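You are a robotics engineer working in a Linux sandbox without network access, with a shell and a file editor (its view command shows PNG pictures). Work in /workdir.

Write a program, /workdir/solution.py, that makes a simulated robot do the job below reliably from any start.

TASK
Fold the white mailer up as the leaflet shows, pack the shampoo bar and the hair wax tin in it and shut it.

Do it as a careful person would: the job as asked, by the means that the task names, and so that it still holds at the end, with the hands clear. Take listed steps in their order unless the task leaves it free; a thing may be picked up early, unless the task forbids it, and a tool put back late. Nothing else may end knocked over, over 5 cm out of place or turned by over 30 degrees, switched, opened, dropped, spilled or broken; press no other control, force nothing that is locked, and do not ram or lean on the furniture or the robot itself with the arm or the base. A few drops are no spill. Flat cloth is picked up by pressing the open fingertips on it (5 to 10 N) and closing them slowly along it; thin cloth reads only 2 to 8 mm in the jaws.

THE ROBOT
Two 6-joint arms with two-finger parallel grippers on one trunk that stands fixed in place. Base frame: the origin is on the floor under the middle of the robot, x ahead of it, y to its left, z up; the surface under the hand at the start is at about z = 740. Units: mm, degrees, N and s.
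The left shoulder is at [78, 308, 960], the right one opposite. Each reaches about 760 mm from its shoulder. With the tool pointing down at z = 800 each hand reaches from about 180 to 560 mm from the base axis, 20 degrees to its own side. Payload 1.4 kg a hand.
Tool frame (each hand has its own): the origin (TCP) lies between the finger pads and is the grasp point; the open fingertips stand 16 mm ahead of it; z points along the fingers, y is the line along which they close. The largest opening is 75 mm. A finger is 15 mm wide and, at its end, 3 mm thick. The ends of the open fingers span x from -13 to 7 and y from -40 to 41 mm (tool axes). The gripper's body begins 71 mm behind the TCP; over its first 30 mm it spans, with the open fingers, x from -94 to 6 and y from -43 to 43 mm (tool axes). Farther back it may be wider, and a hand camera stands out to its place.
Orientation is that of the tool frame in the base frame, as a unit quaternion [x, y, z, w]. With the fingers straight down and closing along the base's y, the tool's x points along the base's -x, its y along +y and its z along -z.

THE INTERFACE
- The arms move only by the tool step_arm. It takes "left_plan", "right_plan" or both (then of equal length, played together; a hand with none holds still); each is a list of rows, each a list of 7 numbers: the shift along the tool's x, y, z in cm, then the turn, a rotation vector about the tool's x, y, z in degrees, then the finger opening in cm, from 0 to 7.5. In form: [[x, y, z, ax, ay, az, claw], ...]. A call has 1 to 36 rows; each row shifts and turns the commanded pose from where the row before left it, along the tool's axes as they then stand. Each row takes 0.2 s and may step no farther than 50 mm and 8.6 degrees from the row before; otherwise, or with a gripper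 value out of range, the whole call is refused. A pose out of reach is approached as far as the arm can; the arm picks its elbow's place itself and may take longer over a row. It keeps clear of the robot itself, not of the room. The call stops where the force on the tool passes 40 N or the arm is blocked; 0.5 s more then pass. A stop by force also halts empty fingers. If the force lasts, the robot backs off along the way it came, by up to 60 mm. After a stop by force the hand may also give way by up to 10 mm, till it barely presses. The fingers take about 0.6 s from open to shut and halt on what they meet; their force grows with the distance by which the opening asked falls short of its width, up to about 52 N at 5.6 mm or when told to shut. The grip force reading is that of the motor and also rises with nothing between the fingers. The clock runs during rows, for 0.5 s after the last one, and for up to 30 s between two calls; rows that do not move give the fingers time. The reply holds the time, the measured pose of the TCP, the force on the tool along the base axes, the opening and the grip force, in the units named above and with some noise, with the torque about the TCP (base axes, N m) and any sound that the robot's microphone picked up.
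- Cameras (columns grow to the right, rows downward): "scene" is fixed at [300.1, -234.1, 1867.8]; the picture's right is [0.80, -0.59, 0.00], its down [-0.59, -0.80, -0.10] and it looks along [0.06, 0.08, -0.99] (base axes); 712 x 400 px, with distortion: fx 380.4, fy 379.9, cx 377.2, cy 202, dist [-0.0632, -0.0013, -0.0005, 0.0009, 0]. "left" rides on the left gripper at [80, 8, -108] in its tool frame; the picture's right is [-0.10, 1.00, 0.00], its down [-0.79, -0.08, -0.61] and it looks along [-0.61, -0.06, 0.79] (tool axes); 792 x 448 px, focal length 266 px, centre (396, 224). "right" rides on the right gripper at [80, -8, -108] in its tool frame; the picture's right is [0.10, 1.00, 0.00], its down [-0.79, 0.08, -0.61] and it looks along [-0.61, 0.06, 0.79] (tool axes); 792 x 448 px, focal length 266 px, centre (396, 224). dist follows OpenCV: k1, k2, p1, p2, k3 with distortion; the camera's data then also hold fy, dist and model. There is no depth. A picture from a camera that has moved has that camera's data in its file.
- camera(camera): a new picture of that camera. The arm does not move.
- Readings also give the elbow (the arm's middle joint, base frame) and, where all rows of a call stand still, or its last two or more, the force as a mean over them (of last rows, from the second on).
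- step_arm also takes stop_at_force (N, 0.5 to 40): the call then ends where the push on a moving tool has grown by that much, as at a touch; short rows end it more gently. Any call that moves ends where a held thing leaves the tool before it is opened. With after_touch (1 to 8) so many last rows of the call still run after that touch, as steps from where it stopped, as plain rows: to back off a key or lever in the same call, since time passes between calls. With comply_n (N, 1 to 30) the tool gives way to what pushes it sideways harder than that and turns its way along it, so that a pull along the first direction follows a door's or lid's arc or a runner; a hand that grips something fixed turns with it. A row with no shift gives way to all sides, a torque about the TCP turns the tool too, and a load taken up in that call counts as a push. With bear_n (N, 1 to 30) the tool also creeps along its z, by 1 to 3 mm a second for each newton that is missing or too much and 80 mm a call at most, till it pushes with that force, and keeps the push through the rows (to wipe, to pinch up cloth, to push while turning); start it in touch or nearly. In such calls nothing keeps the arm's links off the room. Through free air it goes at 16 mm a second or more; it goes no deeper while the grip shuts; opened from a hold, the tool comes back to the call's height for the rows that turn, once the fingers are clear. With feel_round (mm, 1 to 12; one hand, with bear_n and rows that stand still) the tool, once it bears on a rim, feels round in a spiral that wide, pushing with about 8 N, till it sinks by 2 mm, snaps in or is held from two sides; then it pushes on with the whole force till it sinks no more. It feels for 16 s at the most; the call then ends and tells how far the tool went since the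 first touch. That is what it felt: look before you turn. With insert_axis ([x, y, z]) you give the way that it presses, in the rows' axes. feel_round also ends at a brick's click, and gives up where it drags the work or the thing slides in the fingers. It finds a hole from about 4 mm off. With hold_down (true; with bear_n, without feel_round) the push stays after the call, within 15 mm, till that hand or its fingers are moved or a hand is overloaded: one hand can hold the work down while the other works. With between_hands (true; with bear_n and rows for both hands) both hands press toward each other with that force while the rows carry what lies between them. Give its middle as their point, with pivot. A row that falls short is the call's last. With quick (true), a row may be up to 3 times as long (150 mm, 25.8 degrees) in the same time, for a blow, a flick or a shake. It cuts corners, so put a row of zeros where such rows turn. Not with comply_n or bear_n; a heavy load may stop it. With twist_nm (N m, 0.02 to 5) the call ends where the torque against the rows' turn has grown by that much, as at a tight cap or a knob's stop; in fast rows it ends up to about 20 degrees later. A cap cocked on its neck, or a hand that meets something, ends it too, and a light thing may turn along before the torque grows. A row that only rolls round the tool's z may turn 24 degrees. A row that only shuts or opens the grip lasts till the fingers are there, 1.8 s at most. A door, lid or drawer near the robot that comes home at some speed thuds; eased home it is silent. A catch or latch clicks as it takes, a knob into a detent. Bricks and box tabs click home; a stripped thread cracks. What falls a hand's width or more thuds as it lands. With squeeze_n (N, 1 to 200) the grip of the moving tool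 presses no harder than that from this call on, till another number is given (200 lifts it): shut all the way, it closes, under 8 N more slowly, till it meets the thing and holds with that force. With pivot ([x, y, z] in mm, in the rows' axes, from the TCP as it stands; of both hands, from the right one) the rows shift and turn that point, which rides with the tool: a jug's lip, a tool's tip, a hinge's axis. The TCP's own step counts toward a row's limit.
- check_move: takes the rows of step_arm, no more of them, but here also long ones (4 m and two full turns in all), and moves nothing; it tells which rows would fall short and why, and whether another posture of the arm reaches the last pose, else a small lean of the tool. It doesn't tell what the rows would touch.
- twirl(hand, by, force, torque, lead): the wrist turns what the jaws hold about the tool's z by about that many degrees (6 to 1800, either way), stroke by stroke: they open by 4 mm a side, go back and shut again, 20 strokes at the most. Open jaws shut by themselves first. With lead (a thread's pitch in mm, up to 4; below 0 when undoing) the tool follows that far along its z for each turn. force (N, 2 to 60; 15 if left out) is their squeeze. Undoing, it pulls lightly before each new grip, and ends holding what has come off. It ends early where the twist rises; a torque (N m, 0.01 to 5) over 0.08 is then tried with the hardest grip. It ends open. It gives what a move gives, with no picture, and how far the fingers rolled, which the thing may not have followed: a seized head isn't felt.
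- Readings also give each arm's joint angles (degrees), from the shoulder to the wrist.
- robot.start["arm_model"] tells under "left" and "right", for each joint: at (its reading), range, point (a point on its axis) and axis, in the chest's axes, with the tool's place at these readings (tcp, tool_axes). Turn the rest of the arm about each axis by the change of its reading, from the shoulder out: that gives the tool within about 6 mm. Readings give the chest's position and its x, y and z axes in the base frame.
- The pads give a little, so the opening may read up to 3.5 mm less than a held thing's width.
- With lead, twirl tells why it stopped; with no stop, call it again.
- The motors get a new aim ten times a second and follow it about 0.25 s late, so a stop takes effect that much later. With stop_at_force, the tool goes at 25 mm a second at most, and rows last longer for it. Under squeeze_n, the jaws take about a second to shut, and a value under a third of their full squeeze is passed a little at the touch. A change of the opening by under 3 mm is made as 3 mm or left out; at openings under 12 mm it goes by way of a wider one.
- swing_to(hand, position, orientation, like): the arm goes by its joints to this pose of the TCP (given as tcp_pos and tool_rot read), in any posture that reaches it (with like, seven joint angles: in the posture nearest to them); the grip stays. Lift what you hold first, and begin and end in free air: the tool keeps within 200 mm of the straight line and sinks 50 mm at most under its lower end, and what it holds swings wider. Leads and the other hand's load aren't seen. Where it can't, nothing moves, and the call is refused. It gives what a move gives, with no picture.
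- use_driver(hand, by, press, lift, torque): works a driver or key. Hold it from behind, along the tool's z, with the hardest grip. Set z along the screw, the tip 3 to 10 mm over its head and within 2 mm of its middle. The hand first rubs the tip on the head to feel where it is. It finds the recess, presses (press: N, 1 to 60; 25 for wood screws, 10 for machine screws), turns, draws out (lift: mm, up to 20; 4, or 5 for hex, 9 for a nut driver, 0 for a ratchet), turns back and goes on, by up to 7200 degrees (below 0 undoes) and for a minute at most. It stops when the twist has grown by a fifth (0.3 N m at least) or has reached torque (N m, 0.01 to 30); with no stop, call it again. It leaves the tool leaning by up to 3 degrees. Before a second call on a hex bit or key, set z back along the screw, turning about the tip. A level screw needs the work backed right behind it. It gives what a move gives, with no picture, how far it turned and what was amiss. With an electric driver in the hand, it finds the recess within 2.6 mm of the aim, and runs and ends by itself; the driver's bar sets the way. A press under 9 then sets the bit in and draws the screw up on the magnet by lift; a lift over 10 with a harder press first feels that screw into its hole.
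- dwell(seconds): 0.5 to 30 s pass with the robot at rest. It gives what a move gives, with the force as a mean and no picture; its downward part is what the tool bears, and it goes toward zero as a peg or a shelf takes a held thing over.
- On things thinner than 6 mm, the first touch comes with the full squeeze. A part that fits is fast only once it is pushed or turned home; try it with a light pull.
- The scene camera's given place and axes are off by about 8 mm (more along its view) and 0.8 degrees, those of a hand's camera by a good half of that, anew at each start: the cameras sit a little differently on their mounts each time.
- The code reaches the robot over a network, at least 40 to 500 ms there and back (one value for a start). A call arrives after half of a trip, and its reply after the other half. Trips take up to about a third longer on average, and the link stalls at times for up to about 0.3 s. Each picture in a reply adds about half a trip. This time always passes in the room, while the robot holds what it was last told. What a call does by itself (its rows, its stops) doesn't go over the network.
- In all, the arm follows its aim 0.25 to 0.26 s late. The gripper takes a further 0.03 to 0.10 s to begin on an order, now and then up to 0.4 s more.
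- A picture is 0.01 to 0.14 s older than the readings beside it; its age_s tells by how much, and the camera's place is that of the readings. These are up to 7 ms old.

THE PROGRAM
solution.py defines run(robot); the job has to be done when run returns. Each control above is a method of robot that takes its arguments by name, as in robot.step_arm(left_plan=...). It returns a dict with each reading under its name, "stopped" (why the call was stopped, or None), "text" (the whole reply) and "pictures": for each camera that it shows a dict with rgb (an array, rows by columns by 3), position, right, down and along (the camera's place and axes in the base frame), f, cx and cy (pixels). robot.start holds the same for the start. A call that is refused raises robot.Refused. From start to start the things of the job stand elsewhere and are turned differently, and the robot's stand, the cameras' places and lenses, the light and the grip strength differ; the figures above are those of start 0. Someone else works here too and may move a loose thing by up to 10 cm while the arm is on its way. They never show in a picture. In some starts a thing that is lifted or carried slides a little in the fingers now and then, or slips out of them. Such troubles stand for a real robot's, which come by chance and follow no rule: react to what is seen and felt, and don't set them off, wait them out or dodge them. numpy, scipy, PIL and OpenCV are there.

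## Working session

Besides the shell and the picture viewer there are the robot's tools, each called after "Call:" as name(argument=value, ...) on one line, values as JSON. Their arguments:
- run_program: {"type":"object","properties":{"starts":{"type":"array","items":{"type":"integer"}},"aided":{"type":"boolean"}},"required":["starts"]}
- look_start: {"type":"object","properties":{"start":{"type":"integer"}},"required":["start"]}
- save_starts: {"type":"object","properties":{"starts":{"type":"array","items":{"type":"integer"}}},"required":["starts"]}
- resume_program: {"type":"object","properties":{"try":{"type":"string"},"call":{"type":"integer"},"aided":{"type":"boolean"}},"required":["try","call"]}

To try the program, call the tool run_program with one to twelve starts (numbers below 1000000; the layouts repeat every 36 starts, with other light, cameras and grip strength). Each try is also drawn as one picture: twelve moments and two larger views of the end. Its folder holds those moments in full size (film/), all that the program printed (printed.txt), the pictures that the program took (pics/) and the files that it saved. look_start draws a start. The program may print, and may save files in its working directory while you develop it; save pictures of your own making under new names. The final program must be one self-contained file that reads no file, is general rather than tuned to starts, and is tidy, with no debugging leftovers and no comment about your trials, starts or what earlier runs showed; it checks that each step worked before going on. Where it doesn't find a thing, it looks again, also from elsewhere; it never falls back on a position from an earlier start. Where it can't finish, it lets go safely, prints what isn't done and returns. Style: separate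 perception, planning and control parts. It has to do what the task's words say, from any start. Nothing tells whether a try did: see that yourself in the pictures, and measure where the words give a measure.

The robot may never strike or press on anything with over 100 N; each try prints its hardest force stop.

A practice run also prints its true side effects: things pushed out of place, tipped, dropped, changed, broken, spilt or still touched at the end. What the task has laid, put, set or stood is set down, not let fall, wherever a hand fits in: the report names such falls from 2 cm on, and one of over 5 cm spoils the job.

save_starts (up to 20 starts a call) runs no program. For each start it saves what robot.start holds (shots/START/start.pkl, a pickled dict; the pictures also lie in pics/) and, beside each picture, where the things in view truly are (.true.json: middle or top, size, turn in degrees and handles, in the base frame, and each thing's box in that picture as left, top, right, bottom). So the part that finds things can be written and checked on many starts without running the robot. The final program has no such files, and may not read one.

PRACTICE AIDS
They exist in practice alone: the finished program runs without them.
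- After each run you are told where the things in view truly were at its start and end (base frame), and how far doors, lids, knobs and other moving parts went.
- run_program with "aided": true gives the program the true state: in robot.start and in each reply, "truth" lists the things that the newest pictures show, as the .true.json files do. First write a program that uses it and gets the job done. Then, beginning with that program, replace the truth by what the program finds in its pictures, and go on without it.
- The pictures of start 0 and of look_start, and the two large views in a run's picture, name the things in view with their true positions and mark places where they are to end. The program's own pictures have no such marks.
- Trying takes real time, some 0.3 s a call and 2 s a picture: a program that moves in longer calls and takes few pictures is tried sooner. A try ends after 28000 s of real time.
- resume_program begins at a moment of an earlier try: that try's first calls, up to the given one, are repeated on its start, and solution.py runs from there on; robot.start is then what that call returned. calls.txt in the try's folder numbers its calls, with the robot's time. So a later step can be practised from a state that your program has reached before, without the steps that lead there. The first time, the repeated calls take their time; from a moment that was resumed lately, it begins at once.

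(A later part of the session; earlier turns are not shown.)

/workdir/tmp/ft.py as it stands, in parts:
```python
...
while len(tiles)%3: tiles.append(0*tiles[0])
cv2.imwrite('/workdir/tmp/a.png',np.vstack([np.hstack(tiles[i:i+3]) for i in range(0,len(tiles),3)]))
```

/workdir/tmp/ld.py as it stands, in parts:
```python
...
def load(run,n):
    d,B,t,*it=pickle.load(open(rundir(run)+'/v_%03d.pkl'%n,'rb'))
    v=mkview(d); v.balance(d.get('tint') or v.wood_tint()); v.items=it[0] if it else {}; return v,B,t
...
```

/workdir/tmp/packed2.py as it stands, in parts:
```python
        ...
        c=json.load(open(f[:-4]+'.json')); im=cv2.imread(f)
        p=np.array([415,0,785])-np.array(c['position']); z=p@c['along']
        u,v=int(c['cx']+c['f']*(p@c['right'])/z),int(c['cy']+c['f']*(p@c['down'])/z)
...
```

```bash
cd /workdir && for s in 192 193 195; do ls runs/092_start$s/pics | grep png | sed 's/.png//;s/_left/L/;s/_right/R/;s/_scene/S/' | tail -42 | tr '\n' ' '; echo; grep -n dwell runs/092_start$s/calls.txt | tail -7 | cut -d: -f2 | tr '\n' ';'; echo; done; sed -n 994,1012p solution.py; grep -n "OPEN_LIDS =" -A2 solution.py
```

```text
529S 531L 540L 541S 548L 549S 553S 554L 555R 557R 561L 562S 609S 610L 611R 620S 621L 622R 623S 624L 625R 627R 630L 631S 633L 639L 640S 691S 692L 693R 702S 703L 704R 705S 706L 707R 709R 712L 713S 755S 756L 757R 
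474 829.6 s dwell;499 867.7 s dwell;508 889.0 s dwell;565 974.0 s dwell;599 1035.4 s dwell;646 1108.7 s dwell;709 1198.4 s dwell;
458R 459S 461R 470R 471S 478R 479S 483S 484L 485R 487R 493L 494S 496L 505L 506S 514L 515S 519S 520L 521R 523R 526L 527S 571S 572L 573R 582S 583L 584R 585S 586L 587R 589R 592L 593S 595L 601L 602S 645S 646L 647R 
429 863.6 s dwell;438 886.9 s dwell;464 931.9 s dwell;474 956.3 s dwell;527 1044.9 s dwell;561 1111.8 s dwell;600 1178.6 s dwell;
510R 511S 513R 522R 523S 530R 531S 535S 536L 537R 539R 544L 545S 547L 556L 557S 564L 565S 569S 570L 571R 573R 576L 577S 619S 620L 621R 630S 631L 632R 633S 634L 635R 637R 641L 642S 644L 653L 654S 697S 698L 699R 
477 990.6 s dwell;486 1014.6 s dwell;511 1059.9 s dwell;520 1083.4 s dwell;571 1172.1 s dwell;609 1246.9 s dwell;648 1319.8 s dwell;
def fork(out, angles, lid, lean, radius, moment=200, opening=50):
    """Open fingers that come from one side: the rear tip pushes on the lid, so far from its hinge, while the
    front one bears on the tuck."""
    R = turn(X, lean) @ hand_axes(-out, 52, out)
    state = {**angles, 'back': 91, 'lid': lid}
    along, normal = panel_axes('lid', state)
    hinge = on_panel('lid', -28 * out + 112.5 * Y - CARD / 2 * UP, state)
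    tip = finger_tip(R, opening, Y) + 3 * X
    aim = tip_at(R, hinge + radius * along, opening, tip)
    front = apply(aim.pose, tip * [1, -1, 1]) - hinge
    if opening < 70 and lid < 66:
        wedged = np.degrees(np.arctan2(front @ normal - CARD / 2, front @ along - 99.5)) - 2
        state['tuck'] = max(wedged, angles['tuck'])
    push = panel_axes('tuck', state)[1] * min(3 * (state['tuck'] - angles['tuck']), 130) / 38
    return aim.pushing(push + normal * (moment - np.cross(front, push)[0]) / radius)


OPEN_LIDS = [{'lid': lid, 'tuck': tuck} for lid in (0, 20, 38, 55, 70) for tuck in (12, 35, 57)]

1011:OPEN_LIDS = [{'lid': lid, 'tuck': tuck} for lid in (0, 20, 38, 55, 70) for tuck in (12, 35, 57)]
1012-
1013-
```

```bash
cd /workdir && cat > tmp/pc.py <<'EOF'
import sys,glob,cv2,numpy as np,json
# pc.py run:n,n,n ...  crops round the mailer, one row per run
rows=[]
for a in sys.argv[1:]:
    run,ns=a.split(':'); row=[]
    for n in ns.split(','):
        f=glob.glob('runs/%s/pics/%03d_*.png'%(run,int(n)))[0]
        c=json.load(open(f[:-4]+'.json')); im=cv2.imread(f)
        p=np.array([420,0,800])-np.array(c['position']); z=p@c['along']
        u,v=int(c['cx']+c['f']*(p@c['right'])/z),int(c['cy']+c['f']*(p@c['down'])/z)
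        r=int(min(130*c['f']/z*(1.0 if 'scene' in f else 1.25),220))
        im=cv2.copyMakeBorder(im,300,300,300,300,0)[v+300-r:v+300+r,u+300-r:u+300+r]
        im=cv2.resize(im if 'scene' in f else im[::-1,::-1],(260,260),interpolation=cv2.INTER_CUBIC)
        cv2.putText(im,run[-3:]+' '+f.split('/')[-1][:-4],(4,16),0,0.5,(255,0,255),2); row.append(im)
    rows.append(np.hstack(row))
w=max(r.shape[1] for r in rows)
cv2.imwrite('tmp/a.png',np.vstack([cv2.copyMakeBorder(r,0,0,0,w-r.shape[1],0) for r in rows]))
EOF
python3 tmp/pc.py 092_start192:554,555,610,611,692,693 092_start193:520,521,572,573,583,584 092_start195:570,571,620,621,631,632
```

```text
(no output)
```

View /workdir/tmp/a.png

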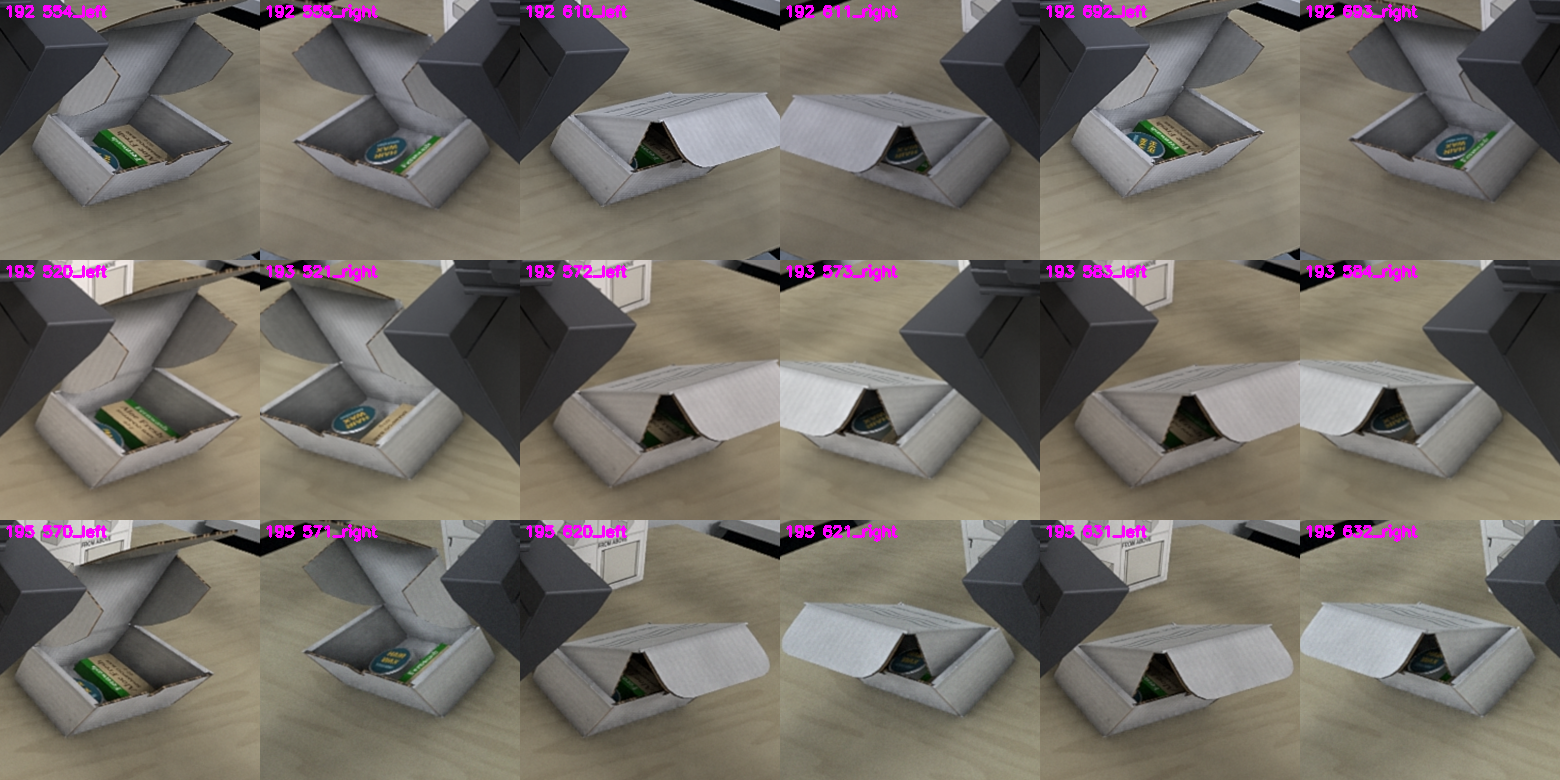

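```bash
cd /workdir && for f in runs/093_start192 runs/093_start195; do echo == $f; sed -n '/shut the lid/,$p' $f/log.txt | grep -v press_wall | cut -c1-120 | sed 's/follow:14[0-9]*//' | head -36; done
```

```text
== runs/093_start192
==== 519 t905 shut the lid
  G 526-527 shut_lid:2088 ls 0.86/371 0.2s B[417 -4 -91] err[-0.3 -2.7 -0.5] topR=90/94 innerR=90/85 topL=90/94 innerL=9
528 t920 tuck_in:2079 l[31 28 159] d[1 -2 1] F[-2 -4 0] w75 | 
529 t921 tuck_in:2079 l[30 31 158] d[-0 2 1] F[-1 -3 -1] w75 | 
530 t922  l[30 16 161] d[-0 -3 -1] F[-1 -3 -1] w75 | lid=3
531 t924  l[32 -11 158] d[2 3 4] F[-1 -3 2] w75 | lid=22
532 t925  l[32 -13 156] d[2 1 2] F[-1 -3 2] w75 | lid=25
533 t926  l[30 -12 151] d[0 1 -2] F[-0 -3 2] w53 | lid=30
534 t928  l[30 -19 142] d[0 1 -1] F[1 5 1] w50 | tuck=63 lid=33
535 t929  l[31 -20 132] d[1 -2 4] F[0 3 4] w50 | tuck=72 lid=36
536 t930  l[31 -20 131] d[1 -1 3] F[-0 -1 3] w50 | 
537 t932  l[29 -17 115] d[-0 -0 0] F[0 0 3] w51 | tuck=89 lid=43 wingL=88
538 t934  l[29 -18 104] d[-0 -7 2] F[-1 1 5] w46 | tuck=97 lid=50
539 t935  l[29 -18 103] d[-1 -6 0] F[-4 -6 6] w46 | 
540 t936  l[29 -17 102] d[-1 -5 -0] F[-1 -2 4] w46 | 
541 t937  l[30 -19 92] d[0 -14 -2] F[-1 -2 7] w43 | tuck=107 lid=60
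542 t939  l[29 -18 91] d[-1 -13 -4] F[-2 -3 6] w43 | 
543 t940  l[29 -17 90] d[-1 -12 -5] F[-3 -5 6] w43 | lid=63
544 t941  l[29 -17 87] d[-1 -10 -5] F[-1 -2 5] w43 | lid=67
545 t942  l[29 -17 87] d[-1 -10 -5] F[-0 -3 4] w43 | 
546 t942  l[29 -17 87] d[-1 -10 -5] F[-2 -5 4] w43 | 
547 t944  l[29 -19 79] d[-1 -9 -6] F[-0 -2 5] w43 | bar[418 -36 753 1 0] lid=73
548 t945  l[29 -19 79] d[-1 -9 -6] F[-1 -3 3] w43 | 
549 t946  l[29 -19 79] d[-1 -9 -6] F[-0 -3 4] w43 | 
550 t947  l[28 -20 71] d[-1 -8 -7] F[3 1 -0] w43 | lid=80
551 t948  l[28 -20 71] d[-2 -8 -7] F[1 -3 2] w43 | 
552 t949  l[28 -20 71] d[-2 -7 -7] F[2 -3 0] w43 | 
553 t951  l[25 -40 71] d[-5 -7 -10] F[0 1 1] w50 | tuck=98
554 t952  l[25 -40 71] d[-5 -7 -9] F[0 -1 -0] w50 | 
555 t952  l[26 -40 72] d[-4 -8 -9] F[-0 0 0] w50 | 
556 t954  l[30 -47 78] d[1 1 0] F[1 2 -1] w50 | 
557 t955  l[32 -47 71] d[2 5 5] F[-1 1 2] w50 | 
558 t956  l[32 -47 71] d[2 5 4] F[0 0 2] w50 | 
559 t957  l[32 -47 71] d[2 4 4] F[-1 -0 2] w50 | 
560 t958 shut_lid:2094 l[28 -54 53] d[-2 -1 -3] F[-1 1 2] w50 | tuck=88 lid=92
561 t960 shut_lid:2096 l[27 -55 51] d[-3 -2 -5] F[0 1 6] w50 | 
== runs/093_start195
==== 538 t1096 shut the lid
  G 543-544 shut_lid:2088 ls 0.89/290 0.2s B[413 3 -90] err[-11.1 -2.5 0.0] topR=90/94 innerR=90/85 topL=90/94 | 
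545 t1113 tuck_in:2079 l[29 30 157] d[-0 -2 -0] F[-2 -3 -1] w75 | 
546 t1114  l[30 19 162] d[0 -3 -0] F[-1 -2 -1] w75 | lid=-0
547 t1117  l[32 -12 158] d[2 2 4] F[-0 -3 2] w75 | lid=22 back=91
548 t1118  l[32 -13 157] d[2 1 3] F[-1 -2 2] w75 | 
549 t1119  l[32 -13 155] d[2 1 1] F[-0 -0 2] w75 | 
550 t1120  l[30 -14 151] d[-0 -0 -3] F[-2 -4 2] w52 | lid=31
551 t1122  l[30 -21 141] d[0 -2 -2] F[1 6 2] w52 | tuck=60
552 t1124  l[30 -21 130] d[1 -2 2] F[-1 -1 0] w52 | tuck=72 lid=36
553 t1126  l[29 -17 115] d[-1 0 0] F[0 1 3] w49 | tuck=92 lid=41
554 t1128  l[29 -16 102] d[-1 -5 -1] F[-0 0 4] w46 | tuck=103 lid=50
555 t1130  l[29 -16 102] d[-1 -5 -1] F[-2 -3 4] w46 | 
556 t1131  l[29 -16 101] d[-1 -4 -1] F[-3 -3 5] w46 | 
557 t1132  l[29 -20 93] d[-1 -15 -2] F[-2 -2 7] w42 | tuck=106 lid=60
558 t1134  l[28 -19 90] d[-2 -14 -5] F[-4 -5 7] w42 | lid=64
559 t1135  l[28 -18 89] d[-2 -13 -6] F[-3 -3 8] w42 | 
560 t1136  l[28 -19 85] d[-2 -12 -6] F[-1 -2 6] w42 | tuck=103 lid=69 back=88
561 t1137  l[28 -19 84] d[-2 -12 -7] F[-1 -2 6] w42 | 
562 t1138  l[27 -19 84] d[-3 -12 -8] F[-1 -2 7] w42 | 
563 t1140  l[27 -21 77] d[-2 -11 -9] F[-1 -1 3] w42 | lid=76
564 t1141  l[27 -21 76] d[-2 -11 -9] F[-1 -4 4] w42 | 
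565 t1142  l[27 -21 76] d[-3 -11 -9] F[-1 -3 2] w42 | 
566 t1144  l[27 -22 68] d[-3 -9 -10] F[0 -3 3] w42 | lid=84
567 t1145  l[27 -21 68] d[-3 -9 -10] F[-1 -2 3] w42 | 
568 t1146  l[27 -21 68] d[-3 -9 -10] F[-0 -3 3] w42 | 
569 t1149  l[24 -29 75] d[-5 4 -6] F[1 4 0] w51 | tuck=96 lid=81
570 t1150  l[25 -29 75] d[-5 3 -5] F[0 4 0] w51 | 
571 t1151  l[28 -46 71] d[-2 -13 -9] F[-0 -2 0] w51 | 
572 t1153  l[30 -53 73] d[0 -6 -5] F[1 2 -0] w51 | 
573 t1154  l[30 -52 74] d[0 -5 -4] F[2 2 -0] w51 | 
574 t1155  l[30 -49 76] d[-0 -2 -2] F[1 1 -1] w51 | 
575 t1157  l[31 -49 70] d[1 3 3] F[-0 1 2] w51 | 
576 t1158  l[31 -48 69] d[2 3 3] F[-0 0 2] w51 | 
577 t1159  l[32 -49 69] d[2 3 3] F[0 1 1] w51 | 
578 t1161 shut_lid:2094 l[28 -53 52] d[-2 -0 -3] F[-0 -2 7] w51 | tuck=88 lid=92 back=91
```

```bash
cd /workdir && md5sum solution.py tmp/final_090.py && ls dev && wc -l dev/*.py && cat final.sh && cat mk.sh
```

```text
10789a2e0ca74321db63ea8e33ab6736  solution.py
10789a2e0ca74321db63ea8e33ab6736  tmp/final_090.py
a_geom.py
b_percept.py
b_survey.py
c_plan.py
d_control.py
dbg.py
dry.py
e0.py
e1.py
e10.py
e11.py
e12.py
e2.py
e3.py
e4.py
e5.py
e6.py
e7.py
e8.py
e9.py
e_job.py
fit0.py
head.py
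kin.py
lib0.py
mo.py
model.py
mont.py
srch.py
tail.py
viz.py
y_dev.py
z_dev.py
   273 dev/a_geom.py
   445 dev/b_percept.py
   159 dev/b_survey.py
   240 dev/c_plan.py
   352 dev/d_control.py
    32 dev/dbg.py
    88 dev/dry.py
     0 dev/e0.py
    22 dev/e1.py
     7 dev/e10.py
    33 dev/e11.py
    19 dev/e12.py
    28 dev/e2.py
    27 dev/e3.py
    15 dev/e4.py
     7 dev/e5.py
    16 dev/e6.py
     5 dev/e7.py
    16 dev/e8.py
     5 dev/e9.py
   695 dev/e_job.py
    56 dev/fit0.py
     1 dev/head.py
    47 dev/kin.py
    43 dev/lib0.py
    22 dev/mo.py
   123 dev/model.py
    18 dev/mont.py
    63 dev/srch.py
     2 dev/tail.py
    18 dev/viz.py
    99 dev/y_dev.py
    83 dev/z_dev.py
  3059 total
#!/bin/sh
cd /workdir; cat dev/a_geom.py dev/b_percept.py dev/b_survey.py dev/c_plan.py dev/d_control.py dev/e_job.py > solution.py; python3 -m py_compile solution.py; wc -l solution.py
#!/bin/sh
cd /workdir; cat dev/head.py dev/a_geom.py dev/b_percept.py dev/b_survey.py dev/c_plan.py dev/d_control.py dev/e_job.py dev/dbg.py dev/y_dev.py dev/z_dev.py "$@" dev/tail.py > solution.py; python3 -m py_compile solution.py
```

```bash
cd /workdir && cat dev/head.py dev/a_geom.py
```

```text
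__name__ = 'prog'
"""Folds a roll-end mailer from its flat blank, packs two things in it and shuts it, with two arms."""
import contextlib
import copy
import re
from functools import partial

import cv2
import numpy as np
from scipy.spatial.transform import Rotation

HANDS = ('left', 'right')
CAMERAS = ('scene', *HANDS)
OTHER = {'left': 'right', 'right': 'left'}
SIDE = {'left': 1, 'right': -1}
X, Y, UP = np.eye(3)
TIP = np.array([3.0, 0.0, 16.0])


class Trouble(Exception):
    """Something did not go as planned."""


# ---------------------------------------------------------------- geometry

def unit(v):
    v = np.asarray(v, float)
    return v / np.linalg.norm(v)


def rotv(v):
    """Rotation matrix of a rotation vector (radians)."""
    x, y, z = v
    a = np.sqrt(x * x + y * y + z * z)
    if a < 1e-12:
        return np.eye(3)
    K = np.array([[0, -z, y], [z, 0, -x], [-y, x, 0]]) / a
    return np.eye(3) + np.sin(a) * K + (1 - np.cos(a)) * K @ K


def logr(R):
    """Rotation vector (radians) of a rotation matrix."""
    v = np.array([R[2, 1] - R[1, 2], R[0, 2] - R[2, 0], R[1, 0] - R[0, 1]]) / 2
    s, c = np.linalg.norm(v), (np.trace(R) - 1) / 2
    if c < -0.9:
        return Rotation.from_matrix(R).as_rotvec()
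    return v * (np.arctan2(s, c) / s if s > 1e-9 else 1.0)


def turn(axis, degrees):
    return rotv(unit(axis) * np.radians(degrees))


def frame(z, x):
    """Axes with z as given and x as near to the given one as can be."""
    z = unit(z)
    x = np.asarray(x, float)
    x = unit(x - z * (x @ z))
    return np.column_stack([x, np.cross(z, x), z])


def hom(R=None, t=None):
    T = np.eye(4)
    if R is not None:
        T[:3, :3] = R
    if t is not None:
        T[:3, 3] = t
    return T


def about(axis, degrees, point):
    """The turn about an axis through a point."""
    R = turn(axis, degrees)
    return hom(R, point - R @ point)


def inv(T):
    return hom(T[:3, :3].T, -T[:3, :3].T @ T[:3, 3])


def apply(T, points):
    return np.asarray(points, float) @ T[:3, :3].T + T[:3, 3]


def blend(A, B, u):
    """The pose at the fraction u of the way from A to B."""
    return hom(A[:3, :3] @ rotv(u * logr(A[:3, :3].T @ B[:3, :3])), A[:3, 3] + u * (B[:3, 3] - A[:3, 3]))


def apart(A, B):
    """Distance (mm) and angle (degrees) between two poses."""
    return np.linalg.norm(A[:3, 3] - B[:3, 3]), np.degrees(np.linalg.norm(logr(A[:3, :3].T @ B[:3, :3])))


def wrap(degrees):
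    return (degrees + 180) % 360 - 180


def yaw_of(T):
    return np.degrees(np.arctan2(T[1, 0], T[0, 0]))


def inside(outline, xy):
    """Which of the points lie in the polygon."""
    P = np.asarray(outline, float)
    Q = np.roll(P, -1, 0)
    x, y = xy[..., 0, None], xy[..., 1, None]
    dy = np.where(Q[:, 1] == P[:, 1], 1e-9, Q[:, 1] - P[:, 1])
    crossed = ((P[:, 1] > y) != (Q[:, 1] > y)) & (x < P[:, 0] + (y - P[:, 1]) * (Q[:, 0] - P[:, 0]) / dy)
    return crossed.sum(-1) % 2 == 1


# ---------------------------------------------------------------- the mailer
# Its frame: origin in the middle of the floor panel, x to its right, y toward the lid, z up.

CARD = 3.0
TABLE = 740.0


def level_pose(x, y, yaw):
    return hom(turn(UP, yaw), [x, y, TABLE])


def mirror(points):
    return [(-x, y) for x, y in points][::-1]


def arc(cx, cy, r, first, last, n=5):
    return [(cx + r * np.cos(a), cy + r * np.sin(a)) for a in np.radians(np.linspace(first, last, n))]


def panel_table():
    """name -> (parent, a point of its crease, direction away from the crease, outline), on the flat blank."""
    tuck = [(67.5, 212)] + arc(50.5, 248.7, 17, 0, 90)
    ear = [(80, 54.8), (124, 54.8), (127.3, 58), (127.3, 95.3), (103, 108.7), (80, 110.5)]
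    table = {
        'floor': (None, (0, 0), (0, 1), [(83.2, -51.5), (83.2, 51.5), (-83.2, 51.5), (-83.2, -51.5)]),
        'front': ('floor', (0, -51.5), (0, -1),
                  [(-80, -51.5), (-80, -112)] + arc(0, -112, 9.5, 180, 0) + [(80, -112), (80, -51.5)]),
        'back': ('floor', (0, 51.5), (0, 1), [(80, 51.5), (80, 112.5), (-80, 112.5), (-80, 51.5)]),
        'lid': ('back', (0, 112.5), (0, 1), [(72.1, 112.5), (72.1, 212), (-72.1, 212), (-72.1, 112.5)]),
        'tuck': ('lid', (0, 212), (0, 1), tuck + mirror(tuck)),
    }
    sides = {
        'outer': ('floor', 83.2, [(83.2, -53), (144.3, -53), (144.3, 53), (83.2, 53)]),
        'top': ('outer', 144.3, [(144.3, -49), (151.1, -49), (151.1, 49), (144.3, 49)]),
        'inner': ('top', 151.1, [(151.1, -49), (209.8, -46), (209.8, 46), (151.1, 49)]),
        'backear': ('back', 80, ear),
        'frontear': ('front', 80, [(x, -y) for x, y in ear][::-1]),
        'wing': ('lid', 72.1, [(72.1, 114.5), (85, 117.8), (97, 124.5), (110, 137.5), (123.5, 156),
                               (123.5, 187.5), (72.1, 204)]),
    }
    for tag, s in (('R', 1), ('L', -1)):
        for name, (parent, x, outline) in sides.items():
            table[name + tag] = (parent + tag if parent in sides else parent, (s * x, 0), (s, 0),
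                                 outline if s > 0 else mirror(outline))
    return table


PANELS = panel_table()
NAMES = list(PANELS)
FOLDS = NAMES[1:]


def panel_poses(angles):
    """Pose of each panel in the mailer's frame, for crease angles in degrees."""
    poses = {'floor': np.eye(4)}
    for name in FOLDS:
        parent, point, out, _ = PANELS[name]
        R = turn((out[1], -out[0], 0), angles.get(name, 0))
        c = np.array([*point, 0.0])
        poses[name] = poses[parent] @ hom(R, c - R @ c)
    return poses


def side_wall(side):
    """The panels that make up the left or the right wall."""
    return [name + side[0].upper() for name in ('outer', 'top', 'inner', 'backear', 'frontear')]


def carried_by(name):
    """The panel and all that hang on it."""
    return [name] + [m for child in FOLDS if PANELS[child][0] == name for m in carried_by(child)]


# ---------------------------------------------------------------- the arms

def slab(x0, x1, y0, y1, z):
    return [(x, y, z) for x in (x0, x1) for y in (y0, y1)]


def hand_hulls(hand, opening):
    """Corners of convex pieces that make up a hand, in its tool frame."""
    cuts = [slab(-1, 7, 0, 1.6, 16), slab(-21, 7, 0, 6, -10), slab(-40, 7, 0, 16, -32),
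            slab(-62, 7, 0, 23, -47), slab(-90, 7, 0, 23, -53), slab(-90, 7, 0, 23, -70)]
    hulls = [(np.array(a + b) + [0, opening / 2, 0]) * [1, s, 1] for s in (1, -1) for a, b in zip(cuts, cuts[1:])]
    hulls.append(np.array(slab(-94, 7, -43, 43, -62) + slab(-94, 7, -43, 43, -95)))
    hulls.append(np.array([(x, y, z) for x, y in arc(-44, 0, 33, 0, 315, 8) for z in (-95, -200)]))
    y = 8 if hand == 'left' else -8
    hulls.append(np.array(slab(-15, 80, y - 7, y + 7, -112) + slab(-15, 80, y - 7, y + 7, -128)))
    hulls.append(np.array(slab(72, 104, y - 15, y + 15, -102) + slab(72, 104, y - 15, y + 15, -134)))
    return [h.astype(float) for h in hulls]


def camera_mount(hand):
    s = 1 if hand == 'left' else -1
    return hom(frame([-0.6092, -0.0596 * s, 0.7908], [-0.0974 * s, 0.9952, 0]), [79.8, 7.8 * s, -108.2])


class Chain:
    """Kinematics of one arm; angles in radians, without the joint that does not move."""
    MOVING = [0, 1, 3, 4, 5, 6]
    STRETCHED = np.radians(22)

    def __init__(self, start, hand):
        model = start['arm_model'][hand]
        chest = np.array(start['chest position'], float)
        self.at = np.radians(model['at'])[self.MOVING]
        self.limits = np.radians(model['range'])[self.MOVING]
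        self.limits[2, 0] = self.STRETCHED
        self.points = np.array(model['point'])[self.MOVING] + chest
        self.axes = np.array([unit(a) for a in np.array(model['axis'])[self.MOVING]])
        x, _, z = model['tool_axes']
        self.tool = hom(frame(z, x), np.array(model['tcp']) + chest)

    def links(self, q):
        """Pose of the tool, and a point and the direction of each joint's axis."""
        R, t = np.eye(3), np.zeros(3)
        points, axes = np.empty((6, 3)), np.empty((6, 3))
        for i in range(6):
            points[i], axes[i] = R @ self.points[i] + t, R @ self.axes[i]
            R = R @ rotv(self.axes[i] * (q[i] - self.at[i]))
            t = points[i] - R @ self.points[i]
        return hom(R, t) @ self.tool, points, axes

    def forward(self, q):
        return self.links(q)[0]

    def jacobian(self, q):
        T, points, axes = self.links(q)
        return np.vstack([np.cross(axes, T[:3, 3] - points).T, axes.T])

    def solve(self, goal, q, steps=40):
        """Joint angles for a pose, from a guess, and what is left of the error (mm)."""
        for _ in range(steps):
            T, points, axes = self.links(q)
            e = np.r_[goal[:3, 3] - T[:3, 3], 200 * logr(goal[:3, :3] @ T[:3, :3].T)]
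            if e @ e < 0.01:
                break
            J = np.vstack([np.cross(axes, T[:3, 3] - points).T, 200 * axes.T])
            dq = np.linalg.solve(J.T @ J + 25 * np.eye(6), J.T @ e)
            q = np.clip(q + dq * min(1, 0.3 / np.abs(dq).max()), *self.limits.T)
        return q, np.linalg.norm(e)

    def rods(self, q):
        """Wrist and forearm as rods with round ends: both ends and the radius."""
        _, points, axes = self.links(q)
        motor = points[4] + 15 * axes[4]
        return [(points[4], motor + 10 * axes[4], 36), (motor, points[3], 32), (points[3], points[2], 36)]

    def margin(self, q):
        """Degrees that are left to the nearest joint limit."""
        return np.degrees(min((q - self.limits[:, 0]).min(), (self.limits[:, 1] - q).min()))


class Reading:
    """What a reply tells about one arm."""

    def __init__(self, reply, hand):
        self.pose = hom(Rotation.from_quat(reply[hand + '_tool_rot']).as_matrix(), reply[hand + '_tcp_pos'])
        self.q = np.radians(reply[hand + '_joint angles'])[Chain.MOVING]
        self.opening = float(reply[hand + '_gripper_width'])
        self.force = np.array(reply[hand + '_force'], float)
```

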